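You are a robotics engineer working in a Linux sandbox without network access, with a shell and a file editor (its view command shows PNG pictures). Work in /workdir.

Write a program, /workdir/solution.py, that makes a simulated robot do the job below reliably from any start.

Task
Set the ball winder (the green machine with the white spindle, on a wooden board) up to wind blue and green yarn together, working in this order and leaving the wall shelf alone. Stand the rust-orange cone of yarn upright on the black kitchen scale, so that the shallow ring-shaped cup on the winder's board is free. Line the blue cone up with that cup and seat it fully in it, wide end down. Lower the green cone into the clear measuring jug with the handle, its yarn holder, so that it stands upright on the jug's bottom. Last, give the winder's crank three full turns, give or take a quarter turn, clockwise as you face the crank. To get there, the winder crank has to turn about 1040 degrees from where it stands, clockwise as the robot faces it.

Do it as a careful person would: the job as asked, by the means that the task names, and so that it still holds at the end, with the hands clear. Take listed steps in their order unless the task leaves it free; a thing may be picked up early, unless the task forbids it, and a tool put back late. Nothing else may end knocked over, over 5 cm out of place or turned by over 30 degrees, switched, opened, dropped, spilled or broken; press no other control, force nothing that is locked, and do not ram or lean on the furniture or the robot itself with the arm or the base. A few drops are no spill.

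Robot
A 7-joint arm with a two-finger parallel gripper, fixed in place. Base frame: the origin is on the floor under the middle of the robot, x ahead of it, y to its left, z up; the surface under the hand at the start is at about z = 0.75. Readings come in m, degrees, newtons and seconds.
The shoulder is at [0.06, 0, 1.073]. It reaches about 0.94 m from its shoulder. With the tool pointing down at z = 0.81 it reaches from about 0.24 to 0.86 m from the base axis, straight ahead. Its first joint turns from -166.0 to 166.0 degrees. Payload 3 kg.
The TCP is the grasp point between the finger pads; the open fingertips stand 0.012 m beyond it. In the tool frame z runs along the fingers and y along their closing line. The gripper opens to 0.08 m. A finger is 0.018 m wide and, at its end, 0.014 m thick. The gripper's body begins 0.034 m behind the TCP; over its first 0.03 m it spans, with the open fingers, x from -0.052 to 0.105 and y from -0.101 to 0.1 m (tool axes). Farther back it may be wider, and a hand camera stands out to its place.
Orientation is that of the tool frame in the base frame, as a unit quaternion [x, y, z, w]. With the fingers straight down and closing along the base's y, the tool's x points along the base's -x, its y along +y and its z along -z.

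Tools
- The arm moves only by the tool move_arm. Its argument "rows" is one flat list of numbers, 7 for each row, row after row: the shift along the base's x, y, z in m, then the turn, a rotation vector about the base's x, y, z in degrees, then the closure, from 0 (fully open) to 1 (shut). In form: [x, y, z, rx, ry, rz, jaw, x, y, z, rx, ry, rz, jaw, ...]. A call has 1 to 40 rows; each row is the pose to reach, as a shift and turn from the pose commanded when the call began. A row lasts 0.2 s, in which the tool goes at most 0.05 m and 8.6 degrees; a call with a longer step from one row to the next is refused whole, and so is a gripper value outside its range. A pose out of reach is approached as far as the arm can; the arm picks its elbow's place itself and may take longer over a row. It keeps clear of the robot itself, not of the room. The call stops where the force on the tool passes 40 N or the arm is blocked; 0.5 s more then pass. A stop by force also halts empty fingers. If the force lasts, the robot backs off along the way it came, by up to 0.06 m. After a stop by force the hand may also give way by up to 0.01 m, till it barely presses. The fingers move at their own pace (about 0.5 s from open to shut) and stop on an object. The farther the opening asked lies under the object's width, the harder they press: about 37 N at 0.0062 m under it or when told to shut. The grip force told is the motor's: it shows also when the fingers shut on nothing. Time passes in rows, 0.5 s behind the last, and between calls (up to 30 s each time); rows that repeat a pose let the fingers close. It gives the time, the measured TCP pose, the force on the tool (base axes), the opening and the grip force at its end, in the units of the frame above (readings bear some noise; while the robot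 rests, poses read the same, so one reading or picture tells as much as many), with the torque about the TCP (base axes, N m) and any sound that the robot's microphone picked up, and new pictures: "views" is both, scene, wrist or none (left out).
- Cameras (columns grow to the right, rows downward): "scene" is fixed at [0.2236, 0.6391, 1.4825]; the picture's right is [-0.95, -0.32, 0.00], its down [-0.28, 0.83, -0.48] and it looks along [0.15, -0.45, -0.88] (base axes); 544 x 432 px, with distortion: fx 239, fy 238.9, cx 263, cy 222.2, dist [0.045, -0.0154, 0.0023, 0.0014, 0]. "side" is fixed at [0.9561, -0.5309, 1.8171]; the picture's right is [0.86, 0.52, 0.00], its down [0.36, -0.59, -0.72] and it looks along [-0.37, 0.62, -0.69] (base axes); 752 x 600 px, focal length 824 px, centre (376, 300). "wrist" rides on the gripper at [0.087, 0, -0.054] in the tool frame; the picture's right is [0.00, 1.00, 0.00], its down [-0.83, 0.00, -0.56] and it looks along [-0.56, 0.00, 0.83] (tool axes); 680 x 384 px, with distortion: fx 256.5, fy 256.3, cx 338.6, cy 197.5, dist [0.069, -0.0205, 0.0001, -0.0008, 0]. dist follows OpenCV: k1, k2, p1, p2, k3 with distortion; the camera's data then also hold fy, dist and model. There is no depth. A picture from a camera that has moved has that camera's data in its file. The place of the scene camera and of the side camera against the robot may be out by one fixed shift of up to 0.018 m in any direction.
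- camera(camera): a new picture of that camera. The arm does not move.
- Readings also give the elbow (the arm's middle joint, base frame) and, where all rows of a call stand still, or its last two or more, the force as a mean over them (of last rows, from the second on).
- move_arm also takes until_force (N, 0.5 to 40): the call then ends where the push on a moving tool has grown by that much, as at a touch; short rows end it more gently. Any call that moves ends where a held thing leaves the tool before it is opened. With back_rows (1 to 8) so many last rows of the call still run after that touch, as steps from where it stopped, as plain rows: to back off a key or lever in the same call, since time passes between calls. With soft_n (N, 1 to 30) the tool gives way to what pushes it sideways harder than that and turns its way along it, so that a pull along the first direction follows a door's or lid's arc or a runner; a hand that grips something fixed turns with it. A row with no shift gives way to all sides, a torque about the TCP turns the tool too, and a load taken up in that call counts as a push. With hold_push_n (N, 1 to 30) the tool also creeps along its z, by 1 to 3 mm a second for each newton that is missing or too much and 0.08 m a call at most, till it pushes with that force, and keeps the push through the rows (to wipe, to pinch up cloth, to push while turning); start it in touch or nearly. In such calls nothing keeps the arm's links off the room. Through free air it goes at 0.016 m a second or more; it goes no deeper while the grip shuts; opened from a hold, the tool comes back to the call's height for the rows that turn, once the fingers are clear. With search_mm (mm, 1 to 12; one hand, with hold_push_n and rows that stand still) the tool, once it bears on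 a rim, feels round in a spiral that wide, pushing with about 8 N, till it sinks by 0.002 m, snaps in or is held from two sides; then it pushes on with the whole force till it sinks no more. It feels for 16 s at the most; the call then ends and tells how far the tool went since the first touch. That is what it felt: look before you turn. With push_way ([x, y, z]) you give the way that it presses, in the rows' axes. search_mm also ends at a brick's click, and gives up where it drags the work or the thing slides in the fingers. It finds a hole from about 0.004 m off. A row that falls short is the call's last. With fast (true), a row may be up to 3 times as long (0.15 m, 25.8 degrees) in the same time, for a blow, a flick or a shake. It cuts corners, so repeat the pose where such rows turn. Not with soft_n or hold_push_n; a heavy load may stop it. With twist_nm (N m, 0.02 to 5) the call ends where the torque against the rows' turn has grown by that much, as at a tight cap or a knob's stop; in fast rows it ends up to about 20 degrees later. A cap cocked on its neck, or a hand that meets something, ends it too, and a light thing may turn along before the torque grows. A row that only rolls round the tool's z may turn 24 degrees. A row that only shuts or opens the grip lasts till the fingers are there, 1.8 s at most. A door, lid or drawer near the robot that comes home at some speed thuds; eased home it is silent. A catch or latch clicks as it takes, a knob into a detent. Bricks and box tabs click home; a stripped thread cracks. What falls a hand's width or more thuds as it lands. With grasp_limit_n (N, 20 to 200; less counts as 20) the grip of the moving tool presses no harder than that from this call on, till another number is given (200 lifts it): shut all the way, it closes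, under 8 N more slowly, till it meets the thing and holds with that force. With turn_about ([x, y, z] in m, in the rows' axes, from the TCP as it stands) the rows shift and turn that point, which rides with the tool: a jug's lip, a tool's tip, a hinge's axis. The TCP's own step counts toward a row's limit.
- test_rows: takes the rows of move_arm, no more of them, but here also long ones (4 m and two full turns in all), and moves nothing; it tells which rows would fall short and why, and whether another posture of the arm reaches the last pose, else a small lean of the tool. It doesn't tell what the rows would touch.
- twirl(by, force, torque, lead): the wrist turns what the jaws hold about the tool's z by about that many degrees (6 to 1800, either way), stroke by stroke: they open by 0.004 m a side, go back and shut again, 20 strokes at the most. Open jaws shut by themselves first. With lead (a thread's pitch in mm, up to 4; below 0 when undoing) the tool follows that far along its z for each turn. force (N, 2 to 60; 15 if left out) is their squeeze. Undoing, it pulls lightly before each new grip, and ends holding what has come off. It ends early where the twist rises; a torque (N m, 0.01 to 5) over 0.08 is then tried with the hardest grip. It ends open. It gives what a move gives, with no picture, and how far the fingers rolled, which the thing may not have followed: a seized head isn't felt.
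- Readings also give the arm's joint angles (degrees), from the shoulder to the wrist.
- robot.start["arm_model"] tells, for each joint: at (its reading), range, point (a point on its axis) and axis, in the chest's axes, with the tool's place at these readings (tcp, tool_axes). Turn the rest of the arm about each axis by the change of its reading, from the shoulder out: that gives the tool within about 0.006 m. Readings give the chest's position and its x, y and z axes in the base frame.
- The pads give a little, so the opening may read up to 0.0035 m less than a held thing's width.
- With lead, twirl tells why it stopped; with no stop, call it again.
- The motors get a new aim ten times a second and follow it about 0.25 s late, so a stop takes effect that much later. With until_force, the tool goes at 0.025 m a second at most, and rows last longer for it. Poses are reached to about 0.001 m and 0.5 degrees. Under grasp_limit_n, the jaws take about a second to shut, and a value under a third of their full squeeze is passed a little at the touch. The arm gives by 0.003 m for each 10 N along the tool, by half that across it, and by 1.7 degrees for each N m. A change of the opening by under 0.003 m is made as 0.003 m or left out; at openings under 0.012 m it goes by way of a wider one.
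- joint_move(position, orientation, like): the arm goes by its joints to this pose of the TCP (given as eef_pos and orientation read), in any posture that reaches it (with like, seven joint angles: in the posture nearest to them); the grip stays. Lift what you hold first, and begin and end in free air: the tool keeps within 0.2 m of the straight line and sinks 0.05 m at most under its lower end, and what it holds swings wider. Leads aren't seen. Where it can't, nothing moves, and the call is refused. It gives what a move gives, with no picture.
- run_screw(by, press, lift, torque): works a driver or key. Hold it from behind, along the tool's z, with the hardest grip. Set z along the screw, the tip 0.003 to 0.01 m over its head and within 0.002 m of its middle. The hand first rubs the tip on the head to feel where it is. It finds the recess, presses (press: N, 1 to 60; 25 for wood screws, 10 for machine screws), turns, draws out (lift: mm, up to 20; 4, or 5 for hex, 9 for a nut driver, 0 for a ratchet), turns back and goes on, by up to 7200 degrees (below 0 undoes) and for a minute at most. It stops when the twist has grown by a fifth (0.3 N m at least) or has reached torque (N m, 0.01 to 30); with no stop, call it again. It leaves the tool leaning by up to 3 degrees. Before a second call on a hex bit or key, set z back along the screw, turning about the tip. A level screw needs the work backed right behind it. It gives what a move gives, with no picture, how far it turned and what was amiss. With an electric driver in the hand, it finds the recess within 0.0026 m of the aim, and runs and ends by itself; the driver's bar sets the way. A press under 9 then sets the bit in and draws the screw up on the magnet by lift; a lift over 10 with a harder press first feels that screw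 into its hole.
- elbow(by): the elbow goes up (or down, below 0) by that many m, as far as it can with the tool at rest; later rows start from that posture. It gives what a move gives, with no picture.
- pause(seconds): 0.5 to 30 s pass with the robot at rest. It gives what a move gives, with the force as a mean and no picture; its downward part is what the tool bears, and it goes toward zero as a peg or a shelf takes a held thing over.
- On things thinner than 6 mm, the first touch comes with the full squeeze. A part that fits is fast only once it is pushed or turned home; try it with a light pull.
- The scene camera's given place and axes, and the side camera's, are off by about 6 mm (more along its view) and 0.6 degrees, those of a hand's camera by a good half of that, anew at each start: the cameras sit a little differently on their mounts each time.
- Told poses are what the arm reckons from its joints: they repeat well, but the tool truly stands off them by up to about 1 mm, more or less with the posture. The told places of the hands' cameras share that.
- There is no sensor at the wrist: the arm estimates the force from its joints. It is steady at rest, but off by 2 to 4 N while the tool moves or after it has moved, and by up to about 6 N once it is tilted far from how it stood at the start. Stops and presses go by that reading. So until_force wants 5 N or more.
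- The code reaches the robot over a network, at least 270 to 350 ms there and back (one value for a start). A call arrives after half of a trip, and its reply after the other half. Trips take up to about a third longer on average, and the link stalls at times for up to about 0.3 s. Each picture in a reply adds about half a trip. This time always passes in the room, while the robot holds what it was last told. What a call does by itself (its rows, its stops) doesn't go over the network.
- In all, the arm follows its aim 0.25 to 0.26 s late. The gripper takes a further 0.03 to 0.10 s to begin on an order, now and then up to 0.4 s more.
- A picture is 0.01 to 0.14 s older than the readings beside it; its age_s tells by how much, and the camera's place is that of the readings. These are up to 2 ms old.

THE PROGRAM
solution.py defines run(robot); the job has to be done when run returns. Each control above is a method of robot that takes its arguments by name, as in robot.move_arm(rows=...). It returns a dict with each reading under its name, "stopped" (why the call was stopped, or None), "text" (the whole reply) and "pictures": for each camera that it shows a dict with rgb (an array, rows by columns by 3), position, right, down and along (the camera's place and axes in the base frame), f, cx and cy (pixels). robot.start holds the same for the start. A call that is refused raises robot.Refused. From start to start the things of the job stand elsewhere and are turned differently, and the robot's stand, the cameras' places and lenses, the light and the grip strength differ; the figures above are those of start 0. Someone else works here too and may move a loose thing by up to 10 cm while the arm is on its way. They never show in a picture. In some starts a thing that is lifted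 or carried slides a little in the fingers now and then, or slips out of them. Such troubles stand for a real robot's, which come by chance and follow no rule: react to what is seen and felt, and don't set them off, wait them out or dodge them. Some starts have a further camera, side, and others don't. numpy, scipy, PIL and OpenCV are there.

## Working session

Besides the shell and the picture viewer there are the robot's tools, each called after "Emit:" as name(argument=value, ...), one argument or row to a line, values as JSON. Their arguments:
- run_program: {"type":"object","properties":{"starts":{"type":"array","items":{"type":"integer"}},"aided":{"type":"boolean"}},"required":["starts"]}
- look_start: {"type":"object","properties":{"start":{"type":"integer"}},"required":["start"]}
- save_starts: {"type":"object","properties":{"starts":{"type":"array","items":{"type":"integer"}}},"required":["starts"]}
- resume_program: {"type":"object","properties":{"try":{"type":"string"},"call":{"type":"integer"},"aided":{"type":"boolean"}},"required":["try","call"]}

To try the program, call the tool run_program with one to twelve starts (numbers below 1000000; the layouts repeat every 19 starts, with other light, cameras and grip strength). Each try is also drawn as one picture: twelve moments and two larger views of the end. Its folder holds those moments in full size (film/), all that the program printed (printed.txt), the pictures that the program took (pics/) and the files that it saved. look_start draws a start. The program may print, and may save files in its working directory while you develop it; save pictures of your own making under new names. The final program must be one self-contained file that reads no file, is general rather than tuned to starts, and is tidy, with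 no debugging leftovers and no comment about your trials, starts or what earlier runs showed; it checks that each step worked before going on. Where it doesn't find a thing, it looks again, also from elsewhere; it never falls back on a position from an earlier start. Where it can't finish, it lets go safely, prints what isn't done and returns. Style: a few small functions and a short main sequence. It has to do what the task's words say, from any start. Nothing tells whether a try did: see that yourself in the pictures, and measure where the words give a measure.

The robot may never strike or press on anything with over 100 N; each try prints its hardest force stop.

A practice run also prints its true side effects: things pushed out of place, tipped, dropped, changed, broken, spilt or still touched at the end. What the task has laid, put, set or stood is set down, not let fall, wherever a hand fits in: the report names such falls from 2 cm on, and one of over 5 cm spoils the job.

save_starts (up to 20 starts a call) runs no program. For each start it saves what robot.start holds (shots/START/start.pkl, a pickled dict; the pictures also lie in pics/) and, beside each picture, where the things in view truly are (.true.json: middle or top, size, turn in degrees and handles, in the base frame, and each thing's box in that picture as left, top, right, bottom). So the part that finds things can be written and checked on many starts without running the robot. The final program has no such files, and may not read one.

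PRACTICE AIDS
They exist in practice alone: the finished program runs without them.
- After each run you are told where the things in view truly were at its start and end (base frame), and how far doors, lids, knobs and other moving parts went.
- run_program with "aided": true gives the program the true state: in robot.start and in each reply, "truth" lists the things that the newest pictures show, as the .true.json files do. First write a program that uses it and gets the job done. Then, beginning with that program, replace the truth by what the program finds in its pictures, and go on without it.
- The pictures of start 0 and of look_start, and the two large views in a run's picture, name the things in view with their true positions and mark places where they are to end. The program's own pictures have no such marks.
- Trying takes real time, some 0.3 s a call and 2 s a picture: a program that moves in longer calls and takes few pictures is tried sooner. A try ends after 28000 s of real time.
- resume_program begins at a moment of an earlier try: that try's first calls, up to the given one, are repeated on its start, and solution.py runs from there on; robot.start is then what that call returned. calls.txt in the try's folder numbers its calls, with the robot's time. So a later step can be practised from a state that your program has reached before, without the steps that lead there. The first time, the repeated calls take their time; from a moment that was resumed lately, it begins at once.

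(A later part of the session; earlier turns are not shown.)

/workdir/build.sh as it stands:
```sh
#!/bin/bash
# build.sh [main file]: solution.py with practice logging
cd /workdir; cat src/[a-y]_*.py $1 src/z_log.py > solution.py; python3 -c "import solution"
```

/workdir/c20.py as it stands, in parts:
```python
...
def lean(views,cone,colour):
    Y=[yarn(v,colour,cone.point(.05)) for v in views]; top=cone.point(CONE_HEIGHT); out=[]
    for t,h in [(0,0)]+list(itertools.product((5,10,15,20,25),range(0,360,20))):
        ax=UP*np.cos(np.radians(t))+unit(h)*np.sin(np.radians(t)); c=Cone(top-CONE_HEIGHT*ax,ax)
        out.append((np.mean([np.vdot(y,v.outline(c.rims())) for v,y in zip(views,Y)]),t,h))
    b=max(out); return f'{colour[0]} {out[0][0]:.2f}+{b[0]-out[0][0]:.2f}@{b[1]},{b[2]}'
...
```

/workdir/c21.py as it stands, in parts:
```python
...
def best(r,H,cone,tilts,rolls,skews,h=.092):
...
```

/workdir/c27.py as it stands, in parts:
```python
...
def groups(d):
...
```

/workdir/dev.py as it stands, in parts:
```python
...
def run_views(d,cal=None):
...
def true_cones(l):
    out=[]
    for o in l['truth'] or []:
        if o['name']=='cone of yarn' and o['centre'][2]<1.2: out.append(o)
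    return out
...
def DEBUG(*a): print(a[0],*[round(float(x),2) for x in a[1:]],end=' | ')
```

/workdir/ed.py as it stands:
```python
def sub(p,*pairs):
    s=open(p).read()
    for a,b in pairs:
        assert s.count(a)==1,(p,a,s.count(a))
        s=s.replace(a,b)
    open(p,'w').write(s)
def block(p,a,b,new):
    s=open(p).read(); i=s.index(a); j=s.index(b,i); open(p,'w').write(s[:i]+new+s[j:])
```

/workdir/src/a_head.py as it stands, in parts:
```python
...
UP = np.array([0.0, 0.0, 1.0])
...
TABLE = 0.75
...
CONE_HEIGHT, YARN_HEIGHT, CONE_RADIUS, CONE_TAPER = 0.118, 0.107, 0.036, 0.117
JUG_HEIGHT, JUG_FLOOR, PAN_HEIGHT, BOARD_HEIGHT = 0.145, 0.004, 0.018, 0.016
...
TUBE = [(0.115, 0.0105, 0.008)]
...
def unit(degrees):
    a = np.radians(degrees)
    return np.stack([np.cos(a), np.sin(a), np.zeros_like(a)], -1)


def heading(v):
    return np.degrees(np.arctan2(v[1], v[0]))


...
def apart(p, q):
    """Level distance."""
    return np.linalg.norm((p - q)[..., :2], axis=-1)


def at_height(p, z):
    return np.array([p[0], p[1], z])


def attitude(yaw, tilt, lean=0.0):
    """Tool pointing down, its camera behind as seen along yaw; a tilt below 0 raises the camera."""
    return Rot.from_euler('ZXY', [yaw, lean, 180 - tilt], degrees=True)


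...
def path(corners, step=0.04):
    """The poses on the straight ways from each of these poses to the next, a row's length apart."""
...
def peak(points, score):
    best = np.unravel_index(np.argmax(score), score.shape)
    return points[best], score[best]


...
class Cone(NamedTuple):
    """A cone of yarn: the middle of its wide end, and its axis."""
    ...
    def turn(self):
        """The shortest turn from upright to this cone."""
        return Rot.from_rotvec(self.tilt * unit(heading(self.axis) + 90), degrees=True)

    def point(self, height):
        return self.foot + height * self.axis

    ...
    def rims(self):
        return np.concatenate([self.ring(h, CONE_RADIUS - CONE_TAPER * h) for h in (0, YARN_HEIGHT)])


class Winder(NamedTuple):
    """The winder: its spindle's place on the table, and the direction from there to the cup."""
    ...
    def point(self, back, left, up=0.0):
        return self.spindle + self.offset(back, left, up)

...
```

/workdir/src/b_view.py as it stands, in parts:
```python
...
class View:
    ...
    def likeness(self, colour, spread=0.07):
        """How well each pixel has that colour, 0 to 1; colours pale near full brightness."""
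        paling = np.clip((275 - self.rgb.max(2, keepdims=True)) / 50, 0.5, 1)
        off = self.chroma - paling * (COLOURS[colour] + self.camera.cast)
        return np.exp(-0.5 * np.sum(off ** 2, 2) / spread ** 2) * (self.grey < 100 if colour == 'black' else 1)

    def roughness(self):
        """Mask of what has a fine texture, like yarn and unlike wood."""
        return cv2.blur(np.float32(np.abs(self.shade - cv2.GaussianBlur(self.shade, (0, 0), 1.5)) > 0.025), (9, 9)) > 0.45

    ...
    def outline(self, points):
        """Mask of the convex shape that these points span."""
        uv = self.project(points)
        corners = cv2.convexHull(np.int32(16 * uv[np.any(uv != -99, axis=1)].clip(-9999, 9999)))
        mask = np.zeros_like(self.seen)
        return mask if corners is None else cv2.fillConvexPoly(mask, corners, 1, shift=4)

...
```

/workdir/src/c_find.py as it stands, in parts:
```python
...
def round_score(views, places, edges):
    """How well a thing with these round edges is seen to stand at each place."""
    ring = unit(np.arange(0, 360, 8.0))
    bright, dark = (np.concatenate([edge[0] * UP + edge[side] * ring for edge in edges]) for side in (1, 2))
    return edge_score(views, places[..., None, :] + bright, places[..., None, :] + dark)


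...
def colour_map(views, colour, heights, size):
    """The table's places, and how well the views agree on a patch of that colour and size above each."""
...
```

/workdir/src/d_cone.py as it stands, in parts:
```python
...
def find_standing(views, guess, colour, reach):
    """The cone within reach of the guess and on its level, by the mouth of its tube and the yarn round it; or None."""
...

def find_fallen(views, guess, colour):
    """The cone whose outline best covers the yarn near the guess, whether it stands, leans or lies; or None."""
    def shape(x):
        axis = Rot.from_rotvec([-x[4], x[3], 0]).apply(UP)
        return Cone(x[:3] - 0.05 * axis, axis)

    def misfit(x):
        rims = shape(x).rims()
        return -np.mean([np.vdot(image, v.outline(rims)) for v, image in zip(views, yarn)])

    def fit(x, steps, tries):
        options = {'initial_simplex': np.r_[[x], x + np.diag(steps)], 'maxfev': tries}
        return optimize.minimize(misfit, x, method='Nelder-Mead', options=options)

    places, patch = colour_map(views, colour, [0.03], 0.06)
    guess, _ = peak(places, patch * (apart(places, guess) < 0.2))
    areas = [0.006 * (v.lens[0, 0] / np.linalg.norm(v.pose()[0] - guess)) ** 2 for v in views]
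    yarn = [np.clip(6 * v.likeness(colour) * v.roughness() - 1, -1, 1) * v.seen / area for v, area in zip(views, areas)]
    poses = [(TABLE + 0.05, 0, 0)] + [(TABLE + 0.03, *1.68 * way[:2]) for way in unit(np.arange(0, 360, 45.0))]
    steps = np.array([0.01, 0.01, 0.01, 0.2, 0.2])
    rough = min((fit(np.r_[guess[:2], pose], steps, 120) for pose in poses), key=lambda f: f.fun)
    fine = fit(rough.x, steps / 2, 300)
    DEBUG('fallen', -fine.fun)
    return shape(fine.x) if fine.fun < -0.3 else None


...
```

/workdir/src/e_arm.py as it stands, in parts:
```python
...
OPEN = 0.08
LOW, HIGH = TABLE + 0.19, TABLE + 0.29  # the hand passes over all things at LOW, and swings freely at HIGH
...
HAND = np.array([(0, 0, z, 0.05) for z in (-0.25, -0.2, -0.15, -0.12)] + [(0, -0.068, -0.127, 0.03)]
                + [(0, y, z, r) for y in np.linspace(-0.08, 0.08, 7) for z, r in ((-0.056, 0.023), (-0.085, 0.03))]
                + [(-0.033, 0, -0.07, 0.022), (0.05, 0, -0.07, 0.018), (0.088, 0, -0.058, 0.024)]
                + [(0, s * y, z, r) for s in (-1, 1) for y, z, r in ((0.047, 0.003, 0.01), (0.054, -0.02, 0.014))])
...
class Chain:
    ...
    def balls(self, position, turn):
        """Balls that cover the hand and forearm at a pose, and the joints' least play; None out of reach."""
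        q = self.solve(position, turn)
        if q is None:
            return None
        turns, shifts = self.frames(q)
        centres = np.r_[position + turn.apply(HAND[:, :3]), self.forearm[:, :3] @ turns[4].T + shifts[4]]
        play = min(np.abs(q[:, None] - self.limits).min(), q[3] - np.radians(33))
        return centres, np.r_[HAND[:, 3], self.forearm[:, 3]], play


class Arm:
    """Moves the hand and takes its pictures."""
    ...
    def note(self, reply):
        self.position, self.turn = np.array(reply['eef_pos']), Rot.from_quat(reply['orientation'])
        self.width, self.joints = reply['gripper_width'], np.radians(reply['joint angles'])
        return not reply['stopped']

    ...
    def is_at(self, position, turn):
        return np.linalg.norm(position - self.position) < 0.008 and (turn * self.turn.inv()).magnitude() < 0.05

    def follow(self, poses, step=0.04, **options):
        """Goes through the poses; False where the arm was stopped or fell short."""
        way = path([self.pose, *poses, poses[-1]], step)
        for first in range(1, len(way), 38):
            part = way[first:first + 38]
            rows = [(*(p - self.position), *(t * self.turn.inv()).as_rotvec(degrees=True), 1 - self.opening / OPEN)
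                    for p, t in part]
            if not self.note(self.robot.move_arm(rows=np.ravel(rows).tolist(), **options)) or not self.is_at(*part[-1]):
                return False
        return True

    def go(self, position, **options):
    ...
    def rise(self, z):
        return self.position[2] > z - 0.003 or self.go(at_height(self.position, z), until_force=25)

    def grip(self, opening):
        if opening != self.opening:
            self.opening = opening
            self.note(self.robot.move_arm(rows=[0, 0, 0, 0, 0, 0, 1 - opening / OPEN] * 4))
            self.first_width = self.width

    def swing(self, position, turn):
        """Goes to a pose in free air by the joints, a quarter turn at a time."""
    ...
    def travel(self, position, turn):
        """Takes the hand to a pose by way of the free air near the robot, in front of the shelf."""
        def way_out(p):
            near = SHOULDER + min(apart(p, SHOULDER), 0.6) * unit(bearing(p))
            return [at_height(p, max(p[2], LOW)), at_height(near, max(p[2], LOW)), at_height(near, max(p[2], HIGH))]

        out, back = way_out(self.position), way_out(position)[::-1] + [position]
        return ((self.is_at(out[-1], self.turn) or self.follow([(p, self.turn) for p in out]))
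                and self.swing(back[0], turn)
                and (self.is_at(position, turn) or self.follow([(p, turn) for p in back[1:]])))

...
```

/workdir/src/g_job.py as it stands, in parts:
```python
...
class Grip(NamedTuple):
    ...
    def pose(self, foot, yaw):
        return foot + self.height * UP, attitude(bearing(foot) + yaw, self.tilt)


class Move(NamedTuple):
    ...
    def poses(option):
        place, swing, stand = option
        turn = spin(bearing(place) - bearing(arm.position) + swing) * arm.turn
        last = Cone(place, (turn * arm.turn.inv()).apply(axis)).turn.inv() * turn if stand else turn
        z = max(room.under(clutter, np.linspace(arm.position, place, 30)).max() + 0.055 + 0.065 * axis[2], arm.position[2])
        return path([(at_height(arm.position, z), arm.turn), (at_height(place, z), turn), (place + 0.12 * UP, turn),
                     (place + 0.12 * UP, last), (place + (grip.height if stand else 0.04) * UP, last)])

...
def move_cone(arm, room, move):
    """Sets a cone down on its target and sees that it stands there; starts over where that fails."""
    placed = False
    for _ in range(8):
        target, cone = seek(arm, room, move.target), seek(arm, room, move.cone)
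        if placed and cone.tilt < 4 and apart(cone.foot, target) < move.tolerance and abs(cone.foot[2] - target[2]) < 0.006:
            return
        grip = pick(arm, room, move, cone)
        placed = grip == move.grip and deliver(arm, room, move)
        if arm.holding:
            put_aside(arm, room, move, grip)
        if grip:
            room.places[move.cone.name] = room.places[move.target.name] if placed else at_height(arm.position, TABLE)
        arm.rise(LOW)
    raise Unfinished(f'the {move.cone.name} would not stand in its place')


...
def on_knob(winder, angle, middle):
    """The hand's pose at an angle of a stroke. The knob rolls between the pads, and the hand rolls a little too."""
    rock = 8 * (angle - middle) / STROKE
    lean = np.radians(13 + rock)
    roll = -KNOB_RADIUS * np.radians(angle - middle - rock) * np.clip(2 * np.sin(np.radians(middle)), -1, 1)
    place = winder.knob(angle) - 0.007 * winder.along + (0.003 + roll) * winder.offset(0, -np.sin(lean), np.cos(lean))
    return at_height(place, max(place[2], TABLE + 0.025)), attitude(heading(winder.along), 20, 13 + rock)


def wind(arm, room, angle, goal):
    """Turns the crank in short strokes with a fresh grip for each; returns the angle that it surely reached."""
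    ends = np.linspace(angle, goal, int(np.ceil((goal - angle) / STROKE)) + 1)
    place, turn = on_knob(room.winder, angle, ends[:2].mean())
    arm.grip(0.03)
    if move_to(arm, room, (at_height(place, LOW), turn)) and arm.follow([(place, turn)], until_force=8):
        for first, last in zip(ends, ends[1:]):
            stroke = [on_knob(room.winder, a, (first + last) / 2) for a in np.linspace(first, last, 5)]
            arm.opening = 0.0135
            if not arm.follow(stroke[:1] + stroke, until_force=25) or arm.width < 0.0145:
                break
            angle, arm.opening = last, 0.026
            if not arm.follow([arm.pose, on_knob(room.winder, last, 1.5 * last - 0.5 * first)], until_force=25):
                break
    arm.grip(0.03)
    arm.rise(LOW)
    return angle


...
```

```bash
cd /workdir; grep -c stopped runs/018_start5/log.txt; python3 - <<'E'
from ed import *
sub('src/e_arm.py',
('''    def follow(self, poses, step=0.04, **options):
        """Goes through the poses; False where the arm was stopped or fell short."""
        way = path([self.pose, *poses, poses[-1]], step)
        for first in range(1, len(way), 38):
            part = way[first:first + 38]
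            rows = [(*(p - self.position), *(t * self.turn.inv()).as_rotvec(degrees=True), 1 - self.opening / OPEN)
                    for p, t in part]
            if not self.note(self.robot.move_arm(rows=np.ravel(rows).tolist(), **options)) or not self.is_at(*part[-1]):
                return False
        return True
''','''    def follow(self, poses, step=0.04, start=None, **options):
        """Goes through the poses; False where the arm was stopped or fell short. start: its aim, if a load bends it."""
        way = path([start or self.pose, *poses, poses[-1]], step)
        for first in range(0, len(way) - 1, 38):
            (place, turn), *part = way[first:first + 39]
            rows = [(*(p - place), *(t * turn.inv()).as_rotvec(degrees=True), 1 - self.opening / OPEN) for p, t in part]
            if not self.note(self.robot.move_arm(rows=np.ravel(rows).tolist(), **options)) or not self.is_at(*part[-1]):
                return False
        return True
'''),
('''        play = min(np.abs(q[:, None] - self.limits).min(), q[3] - np.radians(33))
        return centres, np.r_[HAND[:, 3], self.forearm[:, 3]], play''','''        play = min(np.abs(q[:, None] - self.limits).min(), q[3] - np.radians(33), max(0.05 + 0.2 * q[5], 0.07))
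        return centres, np.r_[HAND[:, 3], self.forearm[:, 3]], play'''),
('''"""Balls that cover the hand and forearm at a pose, and the joints' least play; None out of reach."""''',
 '''"""Balls that cover the hand and forearm at a pose, and the play to the joints' ends, a straight elbow
        or a straight wrist; None out of reach."""'''),
('''                and self.swing(back[0], turn)
''','''                and (self.swing(back[0], turn) or self.swing(back[0], attitude(heading(turn.apply([0, 1, 0])) - 90, 0)))
'''))
sub('src/g_job.py',
("TABLE + 0.025)), attitude","TABLE + 0.027)), attitude"),
("arm.follow([arm.pose, on_knob(room.winder, last, 1.5 * last - 0.5 * first)], until_force=25)","arm.follow([stroke[-1], on_knob(room.winder, last, 1.5 * last - 0.5 * first)], start=stroke[-1], until_force=25)"))
E
cat > exp_crank.py <<'E'

def move_to(arm,room,pose): return arm.follow([pose])
def run(robot):
    arm=Arm(robot); U=np.array([.70711,.70711,0]); piv=np.array([.71,.243,.808])
    class room: winder=Winder(at_height(piv+.061*U,TABLE),U)
    def ang():
        r=robot.camera(camera='wrist'); return [o['now'] for o in r['truth'] if o['name']=='winder crank'][0]
    arm.opening=.026; arm.grip(.03); arm.rise(LOW); w=room.winder
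    for err,da in ((0,0),(.0015,-4),(-.0015,4),(.0015,4),(-.0015,-4)):
        room.winder=Winder(w.point(0,err),U); a=ang(); r=wind(arm,room,a+da,a+da+2*360+11); print(err,da,a,r,ang())
E
./build.sh exp_crank.py
```

```text
0
```

Emit:
resume_program(
  try="017_start5",
  call=141,
  aided=true,
)

```text
start 5: the program ran to its end; ended at 810 s after 202 calls; force stops 0; side effects: none; picture: runs/019_start5/film.png
truly, at the start (base frame, m): cone of yarn middle [0.859, 0.392, 0.825], turned -45.0 degrees; kitchen scale pan top [0.338, 0.663, 0.768], turned -45.0 degrees; cone of yarn middle [0.444, 0.044, 0.809], turned -115.0 degrees; cone cup of the ball winder top [0.859, 0.392, 0.766], turned -45.0 degrees; cone of yarn middle [0.371, 0.244, 0.809], turned 52.0 degrees; dye jug top [0.233, 0.316, 0.754], turned 172.0 degrees; winder crank middle [0.689, 0.196, 0.83], turned to 40.0 degrees (shut 0.0, open 360.0); counter key middle [0.578, 0.27, 0.807], slid to -0.0 (shut 0.0, open 0.005); measuring jug middle [0.218, 0.318, 0.822], turned 172.0 degrees; number wheel middle [0.56, 0.283, 0.777], turned to -0.0 degrees (shut 0.0, open 360.0); row counter middle [0.566, 0.283, 0.775], turned -45.0 degrees
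truly, at the end (base frame, m): cone of yarn middle [0.339, 0.662, 0.827], turned -13.0 degrees; kitchen scale pan top [0.338, 0.663, 0.768], turned -45.0 degrees; cone of yarn middle [0.858, 0.396, 0.825], turned -6.0 degrees; cone cup of the ball winder top [0.859, 0.392, 0.766], turned -45.0 degrees; cone of yarn middle [0.233, 0.316, 0.813], turned 19.0 degrees; dye jug top [0.233, 0.317, 0.754], turned 171.0 degrees; winder crank middle [0.693, 0.192, 0.792], turned to 4083.7 degrees (shut 0.0, open 360.0); winder spindle middle [0.753, 0.286, 0.838], turned to 20418.7 degrees (shut 0.0, open 360.0); counter key middle [0.578, 0.27, 0.807], slid to -0.0 (shut 0.0, open 0.005); row counter middle [0.566, 0.283, 0.775], turned -45.0 degrees; number wheel middle [0.56, 0.283, 0.777], turned to -0.0 degrees (shut 0.0, open 360.0); lap loom middle [0.933, 0.141, 0.767], turned -45.0 degrees; weaving comb middle [0.672, 0.403, 0.755], turned -45.0 degrees; yellow weft row middle [0.942, 0.15, 0.781], slid to 0.06 (shut 0.0, open 0.09); rubber stamp middle [0.643, 0.516, 0.789], turned -45.0 degrees; stirring stick middle [0.719, 0.433, 1.235], turned -45.0 degrees
truly, parts that move: winder crank turns from 0 (shut) to 360 (open) degrees: 40 at the start, 40 to 4083.7 on the way, 4083.7 at the end; counter key slides from 0 (shut) to 5 (open) mm: -0 at the start, -0 to -0 on the way, -0 at the end; number wheel turns from 0 (shut) to 360 (open) degrees: -0 at the start, -0 to -0 on the way, -0 at the end; winder spindle turns from 0 (shut) to 360 (open) degrees: 2165.4 at the start, 2165.4 to 20418.7 on the way, 20418.7 at the end; yellow weft row slides from 0 (shut) to 90 (open) mm: 60 at the start, 60 to 60 on the way, 60 at the end
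0 0 433.1 1164.1 1163.4
0.0015 -4 1163.4 1890.4 1888.2
-0.0015 4 1888.2 2623.2 2624.8
0.0015 4 2624.8 3359.8 3356.9
-0.0015 -4 3356.9 4083.9 4083.7
calls 202 pics 10 clock 809.5 cpu 2
```

```bash
cd /workdir; python3 - <<'E'
from ed import *
s=open('src/d_cone.py').read(); i=s.index('def find_fallen')
open('src/d_cone.py','w').write(s[:i]+'''def yarn_cover(views, guess, colour):
    """A function that tells how well a cone's outline covers the yarn in these views; about 1 at best."""
    areas = [0.006 * (v.lens[0, 0] / np.linalg.norm(v.pose()[0] - guess)) ** 2 for v in views]
    yarn = [np.clip(6 * v.likeness(colour) * v.roughness() - 1, -1, 1) * v.seen / area for v, area in zip(views, areas)]
    return lambda cone: np.mean([np.vdot(image, v.outline(cone.rims())) for v, image in zip(views, yarn)])


def climb(score, x, steps, tries):
    """The values near x that score highest."""
    options = {'initial_simplex': np.r_[[x], x + np.diag(steps)], 'maxfev': tries}
    return optimize.minimize(lambda x: -score(x), x, method='Nelder-Mead', options=options).x


def tipped(lean):
    return Rot.from_rotvec([-lean[1], lean[0], 0]).apply(UP)


def find_lean(views, cone, colour):
    """A cone that was found by its mouth, with the lean that its outline shows."""
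    def shape(lean):
        return Cone(cone.point(TUBE[0][0] + CONE_RADIUS * np.hypot(*lean)) - TUBE[0][0] * tipped(lean), tipped(lean))

    cover = yarn_cover(views, cone.foot, colour)
    return shape(climb(lambda lean: cover(shape(lean)), np.zeros(2), [0.1, 0.1], 80))


def find_fallen(views, guess, colour):
    """The cone whose outline best covers the yarn near the guess while it rests low on the table; or None."""
    def shape(x):
        return Cone(x[:3] - 0.05 * tipped(x[3:]), tipped(x[3:]))

    def score(x):
        return cover(shape(x)) - GRAV * (x[2] - TABLE) - 50 * max(TABLE - shape(x).rims()[:, 2].min(), 0)

    places, patch = colour_map(views, colour, [0.03], 0.06)
    guess, _ = peak(places, patch * (apart(places, guess) < 0.2))
    cover, steps = yarn_cover(views, guess, colour), np.array([0.01, 0.01, 0.01, 0.2, 0.2])
    poses = [(TABLE + 0.05, 0, 0)] + [(TABLE + 0.03, *1.68 * way[:2]) for way in unit(np.arange(0, 360, 45.0))]
    rough = max((climb(score, np.r_[guess[:2], pose], steps, 120) for pose in poses), key=score)
    cone = shape(climb(score, rough, steps / 2, 300))
    DEBUG('fallen', cover(cone))
    return cone if cover(cone) > 0.3 else None


def find_cone(views, guess, colour):
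    """The cone near the guess, or None. It takes two views to see that it stands upright, else three."""
    if len(views) == 1:
        return None
    levels = guess[2], TABLE + (BOARD_HEIGHT if guess[2] < TABLE + 0.008 else 0)
    cones = [find_standing(views, at_height(guess, z), colour, 0.12) for z in levels]
    scores = [round_score(views, cone.foot[None], TUBE)[0] if cone else 0 for cone in cones]
    if max(scores) < 0.72:
        return find_fallen(views, guess, colour) if len(views) == 3 else None
    upright = cones[np.argmax(scores)]
    leaning = upright if colour == 'rust' else find_lean(views, upright, colour)  # rust blends into the winder's wood
    DEBUG('lean', leaning.tilt)
    if len(views) == 2:
        return upright if leaning.tilt < 2.5 else None
    return upright if leaning.tilt < 4 else leaning
GRAV=4
''')
E
cat > c30.py <<'E'
from c27 import *
for G in (0,3,6,10):
  dev.GRAV=G
  for d,k,col in (('014_start17',17,'rust'),('015_start17',12,'rust'),('016_start10',13,'blue'),('014_start17',12,'rust')):
    V,L=run_views(d); o=[o for o in true_cones(L[k]) if o['tilt']>10][0]
    c=find_fallen(V[k:k+(3 if o['tilt']>50 else 2)],at_height(o['centre'],TABLE),col)
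    print(G,d,'err',((c.point(.059)-o['centre'])*1000).round(),'tilt',round(c.tilt),o['tilt'],o['centre'][2])
for d in sorted(os.path.basename(p) for p in glob.glob('runs/01[2-7]_*')):
    out=[]
    for views,o,col,k in groups(d):
        if col=='rust': continue
        z=o['centre'][2]-.059; z=.754 if abs(z-.754)<.001 else .766 if z>.76 else TABLE
        c=find_standing(views,at_height(o['centre'],z),col,.03)
        out.append(f'{col[0]}{k}z{o["centre"][2]*1000-809:.0f}'+(f'T{o["tilt"]}' if o['tilt'] else '')+f':{find_lean(views,c,col).tilt:.1f}')
    print(d,*out)
E
python3 c30.py
```

```text
0 014_start17 err [-3.  1.  6.] tilt 97 96 0.779
0 015_start17 err [-0.  1.  4.] tilt 102 101 0.783
0 016_start10 err [-1.  2.  1.] tilt 96 96 0.779
0 014_start17 err [ 14.  -7. -33.] tilt 121 15 0.829
3 014_start17 err [-3.  2.  3.] tilt 97 96 0.779
3 015_start17 err [-0.  2.  3.] tilt 102 101 0.783
3 016_start10 err [-2.  2.  0.] tilt 97 96 0.779
3 014_start17 err [ 19.  -9. -38.] tilt 114 15 0.829
6 014_start17 err [-3.  2.  3.] tilt 98 96 0.779
6 015_start17 err [0. 2. 2.] tilt 103 101 0.783
6 016_start10 err [-1.  2. -0.] tilt 97 96 0.779
6 014_start17 err [ 21. -11. -49.] tilt 96 15 0.829
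10 014_start17 err [-3.  3.  0.] tilt 96 96 0.779
10 015_start17 err [-1.  4. -1.] tilt 99 101 0.783
10 016_start10 err [-2.  3.  0.] tilt 96 96 0.779
10 014_start17 err [ 28.   6. -49.] tilt 99 15 0.829
012_start10 b18z0:1.5 b24z16:1.4 g27z0:0.6 g32z0:0.3 g37z0:0.5 g43z4:3.4
013_start1 b18z0:0.3 b23z0:0.9 b42z0:0.8 b48z16:1.0 b52z16:0.7 b56z16:0.6
013_start10 b18z0:1.7 b24z16:1.5 b28z16:1.0 b32z16:1.3 b36z16:0.8 b40z16:1.6 b44z16:1.2 b48z16:1.5
013_start14
014_start0 b18z0:0.3 b24z16:0.3 g27z0:0.9 g33z4:4.0
014_start11 b17z0:0.8 b23z16:0.9 g26z0:0.9 g32z4:3.1
014_start17
015_start10 b18z0:1.2 b24z16:1.3 g33z4:2.8
015_start14 b30z0:0.1 b36z16:0.3 g45z4:0.5
015_start17
016_start10 b16z0:0.6
017_start2 b18z0:0.7 b23z6T12:11.6 b29z19T6:5.7 g32z0:0.5 g38z4:3.9
017_start3 b17z0:1.0 g34z4:4.2
017_start4 b18z0:0.8 b21z0:0.8 b24z0:1.0 b27z0:0.9 b30z0:1.4 b33z0:0.7 b36z0:0.8 b39z0:1.1
017_start5 b18z0:0.3 b24z16:0.3 g27z0:0.9 g33z0:0.4 g39z4:2.7
017_start6 b18z0:0.8 b24z16:0.8 g27z0:0.4 g33z4:3.3
017_start7 b18z0:0.4 b22z0:0.7 b28z16:1.2 g31z0:0.8 g37z4:2.5
```

```bash
cd /workdir; python3 - <<'E'
from ed import *
s=open('src/d_cone.py').read(); i=s.index('def find_cone')
open('src/d_cone.py','w').write((s[:i]+'''def find_cone(views, guess, colour):
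    """The cone near the guess, or None. It takes two views to tell its level, and three for a fallen one."""
    if len(views) == 1:
        return None
    levels = guess[2], TABLE + (BOARD_HEIGHT if guess[2] < TABLE + 0.008 else 0)
    cones = [find_standing(views, at_height(guess, z), colour, 0.12) for z in levels]
    scores = [round_score(views, cone.foot[None], TUBE)[0] if cone else 0 for cone in cones]
    if max(scores) < 0.72:
        return find_fallen(views, guess, colour) if len(views) == 3 else None
    upright = cones[np.argmax(scores)]
    if colour != 'blue':  # only its outline stands out enough to show a lean on the cup's ring
        return upright
    leaning = find_lean(views, upright, colour)
    DEBUG('lean', leaning.tilt)
    return leaning if leaning.tilt > 3.5 else upright
''').replace('GRAV * (x','2 * (x'))
sub('src/g_job.py',('cone.tilt < 4 and','cone.tilt < 3.5 and'))
E
./build.sh; python3 c16.py 017_start2 017_start3 017_start4 017_start5 017_start6 017_start7 014_start11 014_start0 015_start10
```

```text
_start2 rust ti-33 pick m18 tw190->140 min m10 3.2s z 4 4 4 4 2 2 2 2 2 2 2 2 2 3 3 3 3 3 3 3 3
_start2 blue ti-33 pick m21 tw120->190 min m11 3.7s z 2 3 3 3 3 4 2 2 2 2 2 2 2 2 2 4 4 4 4 4 4
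_start2 green ti0 pick m22 tw0->-50 min m23 1.3s z 2 2 2 2 2 17 17 17 17 17 17
_start3 rust ti-33 pick m13 tw190->130 min m12 2.8s z 4 4 4 4 4 2 2 2 2 2 2 2 2 3 3 3 3 3 3 3 3 3 3
_start3 blue ti-33 pick m21 tw120->190 min m12 2.5s z 2 2 2 2 2 2 2 2 2 2 2 2 2 2 2 2 4 4 4 4 4 4
_start3 green ti0 pick m13 tw200->-30 min m17 0.9s z 2 2 2 17 17 17 17 17 17
_start4 rust ti-33 pick m16 tw190->130 min m12 2.5s z 4 4 4 4 4 2 2 2 2 2 2 3 3 3 3 2 3 3 3 3 3 3 3 3
_start4 blue ti-33 pick m6 tw40->190 min m11 2.1s z 2 2 2 2 2 2 11 11 11 11 10 2 2 2 2 2 4 4 4 4 4
_start4 green ti0 pick m14 tw-20->-80 min m37 0.8s z 17 17 17 17 17 17 17
_start5 rust ti-33 pick m13 tw190->130 min m12 2.5s z 4 4 4 4 4 2 2 2 2 2 2 2 2 2 3 3 3 3 3 3 3 3
_start5 blue ti-33 pick m22 tw100->190 min m12 2.9s z 2 2 2 2 2 2 2 2 2 2 2 2 2 2 2 2 2 2 2 4 4 4 4 4 4
_start5 green ti0 pick m15 tw140->-70 min m37 0.8s z 17 17 17 17 17 17 17
_start6 rust ti-30 pick m21 tw110->150 min m17 1.8s z 4 4 4 4 2 2 2 2 2 3 3 3 3 3 3 3 3 3 3 3 3
_start6 blue ti-30 pick m22 tw110->110 min m23 1.6s z 2 2 2 2 2 2 2 2 2 2 2 2 4 4 4 4 4
_start6 green ti0 pick m17 tw-90->-20 min m17 1.0s z 2 2 2 17 17 17 17 17 17 17
_start7 rust ti-33 pick m13 tw190->130 min m12 2.7s z 4 4 4 4 4 2 2 2 2 2 2 2 3 3 3 3 3 3 3 3 3 3 3
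_start7 blue ti-33 pick m18 tw130->190 min m12 2.9s z 2 2 2 2 2 2 2 2 2 2 2 2 2 2 2 2 2 4 4 4 4 4 4
_start7 green ti0 pick m16 tw-60->0 min m18 1.0s z 2 2 2 17 17 17 17 17 17
start11 rust ti-39 pick m6 tw190->130 min m12 2.5s z 4 4 4 4 4 2 2 2 2 2 2 2 2 3 3 3 3 3 3 3 3 3 3
start11 blue ti-39 pick m21 tw130->190 min m12 3.3s z 2 2 2 2 2 2 2 2 2 3 3 3 2 2 2 2 2 2 2 2 4 4 4 4 4 4
start11 green ti0 pick m16 tw200->-10 min m19 0.9s z 2 2 17 17 17 17 17 17
_start0 rust ti-33 pick m13 tw190->130 min m12 2.6s z 4 4 4 4 4 2 2 2 2 2 2 2 2 3 3 3 3 3 3 3 3 3 3
_start0 blue ti-33 pick m21 tw120->190 min m12 2.8s z 2 2 2 2 2 2 2 2 2 2 2 2 2 2 2 2 2 2 4 4 4 4 4
_start0 green ti0 pick m12 tw110->-60 min m17 1.2s z 2 2 2 2 2 2 17 17 17 17 17 17
start10 rust ti-33 pick m16 tw190->130 min m10 2.4s z 4 4 4 4 2 2 2 2 2 2 3 3 3 3 3 3 3 3 3 3 3
start10 blue ti-33 pick m20 tw-30->190 min m12 2.1s z 2 2 2 2 2 2 2 2 2 2 2 2 2 2 2 2 4 4 4 4 4
start10 green ti0 pick m13 tw10->-70 min m17 1.1s z 2 2 2 2 17 17 17 17 17 17
```

Emit:
run_program(
  starts=[2,4,8,9,12,13],
  aided=true,
)

```text
start 2: the program ran to its end; ended at 372 s after 166 calls; force stops 0; side effects: none; picture: runs/020_start2/film.png
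truly, at the start (base frame, m): cone of yarn middle [0.935, -0.08, 0.825], turned -90.0 degrees; kitchen scale pan top [0.758, 0.48, 0.768], turned -90.0 degrees; cone of yarn middle [0.417, 0.212, 0.809], turned 18.0 degrees; cone cup of the ball winder top [0.935, -0.08, 0.766], turned -90.0 degrees; cone of yarn middle [0.576, 0.181, 0.809], turned -54.0 degrees; dye jug top [0.484, 0.454, 0.754], turned 176.0 degrees; winder crank middle [0.676, -0.099, 0.83], turned to 40.0 degrees (shut 0.0, open 360.0); measuring jug middle [0.47, 0.455, 0.822], turned 176.0 degrees
truly, at the end (base frame, m): cone of yarn middle [0.754, 0.479, 0.827], turned -100.0 degrees; kitchen scale pan top [0.758, 0.48, 0.768], turned -90.0 degrees; cone of yarn middle [0.934, -0.079, 0.825], turned 52.0 degrees; cone cup of the ball winder top [0.935, -0.08, 0.766], turned -90.0 degrees; cone of yarn middle [0.485, 0.454, 0.813], turned -77.0 degrees; dye jug top [0.484, 0.454, 0.754], turned 176.0 degrees; winder crank middle [0.676, -0.09, 0.836], turned to 1098.7 degrees (shut 0.0, open 360.0); winder spindle middle [0.785, -0.08, 0.838], turned to 5493.4 degrees (shut 0.0, open 360.0); counter key middle [0.65, 0.032, 0.807], slid to -0.0 (shut 0.0, open 0.005); lap loom middle [0.81, -0.31, 0.767], turned -90.0 degrees; row counter middle [0.65, 0.05, 0.775], turned -90.0 degrees; number wheel middle [0.646, 0.054, 0.777], turned to -0.0 degrees (shut 0.0, open 360.0); yellow weft row middle [0.822, -0.31, 0.781], slid to 0.06 (shut 0.0, open 0.09); stirring stick middle [0.865, 0.047, 1.235], turned -90.0 degrees; weaving comb middle [0.81, 0.06, 0.755], turned -90.0 degrees; tape measure middle [0.94, -0.1, 1.263], turned -90.0 degrees
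truly, parts that move: winder crank turns from 0 (shut) to 360 (open) degrees: 40 at the start, 40 to 1098.7 on the way, 1098.7 at the end; counter key slides from 0 (shut) to 5 (open) mm: -0 at the start, -0 to -0 on the way, -0 at the end; kitchen scale tare button slides from 0 (shut) to 2 (open) mm: -0 at the start, -0 to -0 on the way, -0 at the end; number wheel turns from 0 (shut) to 360 (open) degrees: -0 at the start, -0 to -0 on the way, -0 at the end; winder spindle turns from 0 (shut) to 360 (open) degrees: 200 at the start, 200 to 5493.4 on the way, 5493.4 at the end; mister trigger turns from 0 (shut) to 20 (open) degrees: -0 at the start, -0 to -0 on the way, -0 at the end; carder feed roller turns from 0 (shut) to 360 (open) degrees: 0 at the start, 0 to 0 on the way, 0 at the end; yellow weft row slides from 0 (shut) to 90 (open) mm: 60 at the start, 60 to 60 on the way, 60 at the end
done: rust cone onto the scale
done: blue cone into the cup
done: green cone into the jug
done: three turns of the crank
calls 166 pics 39 clock 371.1 cpu 26

start 4: the program ran to its end; ended at 483 s after 212 calls; force stops 0; side effects: none; picture: runs/020_start4/film.png
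truly, at the start (base frame, m): cone of yarn middle [0.788, 0.463, 0.825], turned -45.0 degrees; kitchen scale pan top [0.267, 0.734, 0.768], turned -45.0 degrees; cone of yarn middle [0.532, 0.221, 0.809], turned -147.0 degrees; cone cup of the ball winder top [0.788, 0.463, 0.766], turned -45.0 degrees; cone of yarn middle [0.112, 0.357, 0.809], turned 154.0 degrees; dye jug top [0.271, 0.424, 0.754], turned -70.0 degrees; winder crank middle [0.619, 0.267, 0.83], turned to 40.0 degrees (shut 0.0, open 360.0); counter key middle [0.508, 0.341, 0.807], slid to -0.0 (shut 0.0, open 0.005); number wheel middle [0.489, 0.354, 0.777], turned to -0.0 degrees (shut 0.0, open 360.0); row counter middle [0.495, 0.354, 0.775], turned -45.0 degrees; measuring jug middle [0.276, 0.41, 0.822], turned -70.0 degrees; winder spindle middle [0.682, 0.357, 0.838], turned to 200.0 degrees (shut 0.0, open 360.0)
truly, at the end (base frame, m): cone of yarn middle [0.269, 0.733, 0.827], turned -63.0 degrees; kitchen scale pan top [0.267, 0.734, 0.768], turned -45.0 degrees; cone of yarn middle [0.787, 0.464, 0.825], turned 131.0 degrees; cone cup of the ball winder top [0.788, 0.463, 0.766], turned -45.0 degrees; cone of yarn middle [0.271, 0.423, 0.813], turned 85.0 degrees; dye jug top [0.271, 0.424, 0.754], turned -70.0 degrees; winder crank middle [0.612, 0.273, 0.836], turned to 1099.0 degrees (shut 0.0, open 360.0); winder spindle middle [0.682, 0.357, 0.838], turned to 5494.8 degrees (shut 0.0, open 360.0); counter key middle [0.508, 0.341, 0.807], slid to -0.0 (shut 0.0, open 0.005); lap loom middle [0.863, 0.212, 0.767], turned -45.0 degrees; row counter middle [0.495, 0.354, 0.775], turned -45.0 degrees; number wheel middle [0.489, 0.354, 0.777], turned to -0.0 degrees (shut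 0.0, open 360.0); yellow weft row middle [0.872, 0.221, 0.781], slid to 0.06 (shut 0.0, open 0.09); stirring stick middle [0.649, 0.504, 1.235], turned -45.0 degrees; weaving comb middle [0.601, 0.474, 0.755], turned -45.0 degrees; tape measure middle [0.806, 0.452, 1.263], turned -45.0 degrees
truly, parts that move: winder crank turns from 0 (shut) to 360 (open) degrees: 40 at the start, 40 to 1099 on the way, 1099 at the end; counter key slides from 0 (shut) to 5 (open) mm: -0 at the start, -0 to -0 on the way, -0 at the end; number wheel turns from 0 (shut) to 360 (open) degrees: -0 at the start, -0 to -0 on the way, -0 at the end; winder spindle turns from 0 (shut) to 360 (open) degrees: 200 at the start, 200 to 5494.8 on the way, 5494.8 at the end; kitchen scale tare button slides from 0 (shut) to 2 (open) mm: -0 at the start, -0 to -0 on the way, -0 at the end; carder feed roller turns from 0 (shut) to 360 (open) degrees: 0 at the start, 0 to 0 on the way, 0 at the end; button box lid turns from 0 (shut) to 100 (open) degrees: -0 at the start, -0 to -0 on the way, -0 at the end; yellow weft row slides from 0 (shut) to 90 (open) mm: 60 at the start, 60 to 60 on the way, 60 at the end
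done: rust cone onto the scale
done: blue cone into the cup
done: green cone into the jug
done: three turns of the crank
calls 212 pics 49 clock 481.9 cpu 38

start 8: the program ran to its end; ended at 422 s after 190 calls; force stops 0; side effects: none; picture: runs/020_start8/film.png
truly, at the start (base frame, m): cone of yarn middle [0.718, 0.534, 0.825], turned -45.0 degrees; kitchen scale pan top [0.197, 0.805, 0.768], turned -45.0 degrees; cone of yarn middle [0.39, 0.288, 0.809], turned 174.0 degrees; cone cup of the ball winder top [0.718, 0.534, 0.766], turned -45.0 degrees; cone of yarn middle [0.143, 0.369, 0.809], turned -23.0 degrees; dye jug top [0.011, 0.544, 0.754], turned 63.0 degrees; winder crank middle [0.548, 0.337, 0.83], turned to 40.0 degrees (shut 0.0, open 360.0); counter key middle [0.437, 0.412, 0.807], slid to -0.0 (shut 0.0, open 0.005)
truly, at the end (base frame, m): cone of yarn middle [0.195, 0.807, 0.827], turned -55.0 degrees; kitchen scale pan top [0.197, 0.805, 0.768], turned -45.0 degrees; cone of yarn middle [0.719, 0.537, 0.825], turned -122.0 degrees; cone cup of the ball winder top [0.718, 0.534, 0.766], turned -45.0 degrees; cone of yarn middle [0.009, 0.546, 0.813], turned -55.0 degrees; dye jug top [0.01, 0.544, 0.754], turned 63.0 degrees; winder crank middle [0.54, 0.345, 0.836], turned to 1094.6 degrees (shut 0.0, open 360.0); winder spindle middle [0.612, 0.428, 0.838], turned to 5473.0 degrees (shut 0.0, open 360.0); counter key middle [0.437, 0.412, 0.807], slid to -0.0 (shut 0.0, open 0.005); lap loom middle [0.792, 0.283, 0.767], turned -45.0 degrees; row counter middle [0.424, 0.424, 0.775], turned -45.0 degrees; number wheel middle [0.418, 0.424, 0.777], turned to -0.0 degrees (shut 0.0, open 360.0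); yellow weft row middle [0.801, 0.292, 0.781], slid to 0.06 (shut 0.0, open 0.09); stirring stick middle [0.578, 0.575, 1.235], turned -45.0 degrees; weaving comb middle [0.53, 0.544, 0.755], turned -45.0 degrees; tape measure middle [0.735, 0.523, 1.263], turned -45.0 degrees
truly, parts that move: winder crank turns from 0 (shut) to 360 (open) degrees: 40 at the start, 40 to 1094.6 on the way, 1094.6 at the end; counter key slides from 0 (shut) to 5 (open) mm: -0 at the start, -0 to -0 on the way, -0 at the end; number wheel turns from 0 (shut) to 360 (open) degrees: -0 at the start, -0 to -0 on the way, -0 at the end; kitchen scale tare button slides from 0 (shut) to 2 (open) mm: -0 at the start, -0 to -0 on the way, -0 at the end; winder spindle turns from 0 (shut) to 360 (open) degrees: 200 at the start, 200 to 5473 on the way, 5473 at the end; button box lid turns from 0 (shut) to 100 (open) degrees: -0 at the start, -0 to -0 on the way, -0 at the end; mister trigger turns from 0 (shut) to 20 (open) degrees: -0 at the start, -0 to -0 on the way, -0 at the end; yellow weft row slides from 0 (shut) to 90 (open) mm: 60 at the start, 60 to 60 on the way, 60 at the end
done: rust cone onto the scale
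done: blue cone into the cup
done: green cone into the jug
done: three turns of the crank
calls 190 pics 44 clock 421.6 cpu 33

start 9: the program ran to its end; ended at 572 s after 245 calls; force stops 0; side effects: none; picture: runs/020_start9/film.png
truly, at the start (base frame, m): cone of yarn middle [0.859, 0.393, 0.825], turned -45.0 degrees; kitchen scale pan top [0.338, 0.663, 0.768], turned -45.0 degrees; cone of yarn middle [0.544, -0.054, 0.809], turned 127.0 degrees; cone cup of the ball winder top [0.859, 0.393, 0.766], turned -45.0 degrees; cone of yarn middle [0.461, 0.113, 0.809], turned -83.0 degrees; dye jug top [0.314, 0.28, 0.754], turned 169.0 degrees; winder crank middle [0.689, 0.196, 0.83], turned to 40.0 degrees (shut 0.0, open 360.0); kitchen scale tare button middle [0.303, 0.551, 0.769], slid to -0.0 (shut 0.0, open 0.002); measuring jug middle [0.299, 0.283, 0.822], turned 169.0 degrees; kitchen scale middle [0.325, 0.651, 0.759], turned -45.0 degrees; index card middle [0.421, 0.449, 0.75], turned -45.0 degrees; sponge middle [0.021, 0.502, 0.766]; ink pad middle [0.516, 0.559, 0.758], turned -45.0 degrees; wire drum brush middle [-0.032, 0.682, 0.761], turned -45.0 degrees; cone of yarn middle [0.543, 0.727, 1.289], turned -45.0 degrees
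truly, at the end (base frame, m): cone of yarn middle [0.339, 0.663, 0.827], turned -64.0 degrees; kitchen scale pan top [0.338, 0.663, 0.768], turned -45.0 degrees; cone of yarn middle [0.169, 0.394, 0.779], turned -31.0 degrees; cone cup of the ball winder top [0.859, 0.393, 0.766], turned -45.0 degrees; cone of yarn middle [0.461, 0.113, 0.809], turned -83.0 degrees; dye jug top [0.314, 0.28, 0.754], turned 169.0 degrees; winder crank middle [0.689, 0.196, 0.83], turned to 40.0 degrees (shut 0.0, open 360.0); kitchen scale tare button middle [0.303, 0.551, 0.769], slid to -0.0 (shut 0.0, open 0.002); measuring jug middle [0.299, 0.283, 0.822], turned 169.0 degrees; sponge middle [0.021, 0.502, 0.766]; kitchen scale middle [0.325, 0.651, 0.759], turned -45.0 degrees; index card middle [0.421, 0.449, 0.75], turned -45.0 degrees; wire drum brush middle [-0.032, 0.682, 0.761], turned -45.0 degrees; lock of wool middle [-0.064, 0.615, 0.76], turned -45.0 degrees; lock of wool middle [-0.103, 0.576, 0.76], turned -45.0 degrees; hanging batten middle [0.017, 0.725, 0.756], turned -45.0 degrees
truly, parts that move: winder crank turns from 0 (shut) to 360 (open) degrees: 40 at the start, 40 to 40 on the way, 40 at the end; kitchen scale tare button slides from 0 (shut) to 2 (open) mm: -0 at the start, -0 to -0 on the way, -0 at the end; counter key slides from 0 (shut) to 5 (open) mm: -0 at the start, -0 to -0 on the way, -0 at the end; mister trigger turns from 0 (shut) to 20 (open) degrees: -0 at the start, -0 to -0 on the way, -0 at the end; number wheel turns from 0 (shut) to 360 (open) degrees: -0 at the start, -0 to -0 on the way, -0 at the end; winder spindle turns from 0 (shut) to 360 (open) degrees: 200 at the start, 200 to 200 on the way, 200 at the end; carder feed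 roller turns from 0 (shut) to 360 (open) degrees: 0 at the start, 0 to 0 on the way, 0 at the end; yellow weft row slides from 0 (shut) to 90 (open) mm: 60 at the start, 60 to 60 on the way, 60 at the end
done: rust cone onto the scale
stopped, the blue cone would not stand in its place; not done: blue cone into the cup; green cone into the jug; three turns of the crank
calls 245 pics 64 clock 572.3 cpu 76

start 12: the program ran to its end; ended at 434 s after 192 calls; force stops 0; side effects: none; picture: runs/020_start12/film.png
truly, at the start (base frame, m): cone of yarn middle [0.835, -0.28, 0.825], turned -90.0 degrees; kitchen scale pan top [0.658, 0.28, 0.768], turned -90.0 degrees; cone of yarn middle [0.449, -0.189, 0.809], turned 25.0 degrees; cone cup of the ball winder top [0.835, -0.28, 0.766], turned -90.0 degrees; cone of yarn middle [0.359, -0.037, 0.809], turned -94.0 degrees; dye jug top [0.332, 0.213, 0.754], turned -90.0 degrees; winder crank middle [0.576, -0.299, 0.83], turned to 40.0 degrees (shut 0.0, open 360.0); counter key middle [0.55, -0.168, 0.807], slid to -0.0 (shut 0.0, open 0.005); number wheel middle [0.546, -0.146, 0.777], turned to -0.0 degrees (shut 0.0, open 360.0); row counter middle [0.55, -0.15, 0.775], turned -90.0 degrees; index card middle [0.565, 0.07, 0.75], turned -90.0 degrees; stirring stick middle [0.765, -0.153, 1.235], turned -90.0 degrees; measuring jug middle [0.332, 0.198, 0.822], turned -90.0 degrees; winder spindle middle [0.685, -0.28, 0.838], turned to 200.0 degrees (shut 0.0, open 360.0); ink pad middle [0.71, 0.08, 0.758], turned -90.0 degrees; weaving comb middle [0.71, -0.14, 0.755], turned -90.0 degrees
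truly, at the end (base frame, m): cone of yarn middle [0.658, 0.283, 0.827], turned -45.0 degrees; kitchen scale pan top [0.658, 0.28, 0.768], turned -90.0 degrees; cone of yarn middle [0.835, -0.278, 0.825], turned 44.0 degrees; cone cup of the ball winder top [0.835, -0.28, 0.766], turned -90.0 degrees; cone of yarn middle [0.332, 0.216, 0.813], turned -140.0 degrees; dye jug top [0.333, 0.213, 0.754], turned -89.0 degrees; winder crank middle [0.576, -0.289, 0.836], turned to 1096.9 degrees (shut 0.0, open 360.0); winder spindle middle [0.685, -0.28, 0.838], turned to 5484.7 degrees (shut 0.0, open 360.0); counter key middle [0.55, -0.168, 0.807], slid to -0.0 (shut 0.0, open 0.005); lap loom middle [0.71, -0.51, 0.767], turned -90.0 degrees; row counter middle [0.55, -0.15, 0.775], turned -90.0 degrees; number wheel middle [0.546, -0.146, 0.777], turned to -0.0 degrees (shut 0.0, open 360.0); yellow weft row middle [0.723, -0.51, 0.781], slid to 0.06 (shut 0.0, open 0.09); weaving comb middle [0.71, -0.14, 0.755], turned -90.0 degrees; stirring stick middle [0.765, -0.153, 1.235], turned -90.0 degrees; rubber stamp middle [0.77, -0.04, 0.789], turned -90.0 degrees
truly, parts that move: winder crank turns from 0 (shut) to 360 (open) degrees: 40 at the start, 40 to 1096.9 on the way, 1096.9 at the end; counter key slides from 0 (shut) to 5 (open) mm: -0 at the start, -0 to -0 on the way, -0 at the end; number wheel turns from 0 (shut) to 360 (open) degrees: -0 at the start, -0 to -0 on the way, -0 at the end; winder spindle turns from 0 (shut) to 360 (open) degrees: 200 at the start, 200 to 5484.7 on the way, 5484.7 at the end; kitchen scale tare button slides from 0 (shut) to 2 (open) mm: -0 at the start, -0 to -0 on the way, -0 at the end; mister trigger turns from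 0 (shut) to 20 (open) degrees: -0 at the start, -0 to -0 on the way, -0 at the end; button box lid turns from 0 (shut) to 100 (open) degrees: -0 at the start, -0 to -0 on the way, -0 at the end; carder feed roller turns from 0 (shut) to 360 (open) degrees: 0 at the start, 0 to 0 on the way, 0 at the end
done: rust cone onto the scale
done: blue cone into the cup
done: green cone into the jug
done: three turns of the crank
calls 192 pics 41 clock 433.1 cpu 26

start 13: the program ran to its end; ended at 401 s after 175 calls; force stops 0; side effects: none; picture: runs/020_start13/film.png
truly, at the start (base frame, m): cone of yarn middle [0.885, -0.33, 0.825], turned -90.0 degrees; kitchen scale pan top [0.708, 0.23, 0.768], turned -90.0 degrees; cone of yarn middle [0.386, -0.231, 0.809], turned 76.0 degrees; cone cup of the ball winder top [0.885, -0.33, 0.766], turned -90.0 degrees; cone of yarn middle [0.468, -0.004, 0.809], turned -42.0 degrees; dye jug top [0.42, 0.136, 0.754], turned 169.0 degrees; winder crank middle [0.626, -0.349, 0.83], turned to 40.0 degrees (shut 0.0, open 360.0); measuring jug middle [0.406, 0.139, 0.822], turned 169.0 degrees; kitchen scale tare button middle [0.604, 0.175, 0.769], slid to -0.0 (shut 0.0, open 0.002); sponge middle [0.37, 0.34, 0.766]; index card middle [0.615, 0.02, 0.75], turned -90.0 degrees
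truly, at the end (base frame, m): cone of yarn middle [0.705, 0.232, 0.827], turned -109.0 degrees; kitchen scale pan top [0.708, 0.23, 0.768], turned -90.0 degrees; cone of yarn middle [0.885, -0.33, 0.825], turned 170.0 degrees; cone cup of the ball winder top [0.885, -0.33, 0.766], turned -90.0 degrees; cone of yarn middle [0.42, 0.135, 0.813], turned 149.0 degrees; dye jug top [0.42, 0.136, 0.754], turned 169.0 degrees; winder crank middle [0.626, -0.339, 0.836], turned to 1097.2 degrees (shut 0.0, open 360.0); winder spindle middle [0.735, -0.33, 0.838], turned to 5486.2 degrees (shut 0.0, open 360.0); counter key middle [0.6, -0.218, 0.807], slid to -0.0 (shut 0.0, open 0.005); lap loom middle [0.76, -0.56, 0.767], turned -90.0 degrees; row counter middle [0.6, -0.2, 0.775], turned -90.0 degrees; number wheel middle [0.596, -0.196, 0.777], turned to -0.0 degrees (shut 0.0, open 360.0); yellow weft row middle [0.772, -0.56, 0.781], slid to 0.06 (shut 0.0, open 0.09); weaving comb middle [0.76, -0.19, 0.755], turned -90.0 degrees; stirring stick middle [0.815, -0.203, 1.235], turned -90.0 degrees; folded calico middle [0.624, -0.78, 0.755], its own corners [[0.561, -0.688, 0.753], [0.559, -0.868, 0.754], [0.565, -0.87, 0.759], [0.564, -0.69, 0.759]], 54% lying open
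truly, parts that move: winder crank turns from 0 (shut) to 360 (open) degrees: 40 at the start, 40 to 1097.2 on the way, 1097.2 at the end; kitchen scale tare button slides from 0 (shut) to 2 (open) mm: -0 at the start, -0 to -0 on the way, -0 at the end; counter key slides from 0 (shut) to 5 (open) mm: -0 at the start, -0 to -0 on the way, -0 at the end; number wheel turns from 0 (shut) to 360 (open) degrees: -0 at the start, -0 to -0 on the way, -0 at the end; winder spindle turns from 0 (shut) to 360 (open) degrees: 200 at the start, 200 to 5486.2 on the way, 5486.2 at the end; yellow weft row slides from 0 (shut) to 90 (open) mm: 60 at the start, 60 to 60 on the way, 60 at the end; carder feed roller turns from 0 (shut) to 360 (open) degrees: 0 at the start, 0 to 0 on the way, 0 at the end; mister trigger turns from 0 (shut) to 20 (open) degrees: -0 at the start, -0 to -0 on the way, -0 at the end
done: rust cone onto the scale
done: blue cone into the cup
done: green cone into the jug
done: three turns of the crank
calls 175 pics 39 clock 400.7 cpu 26
```

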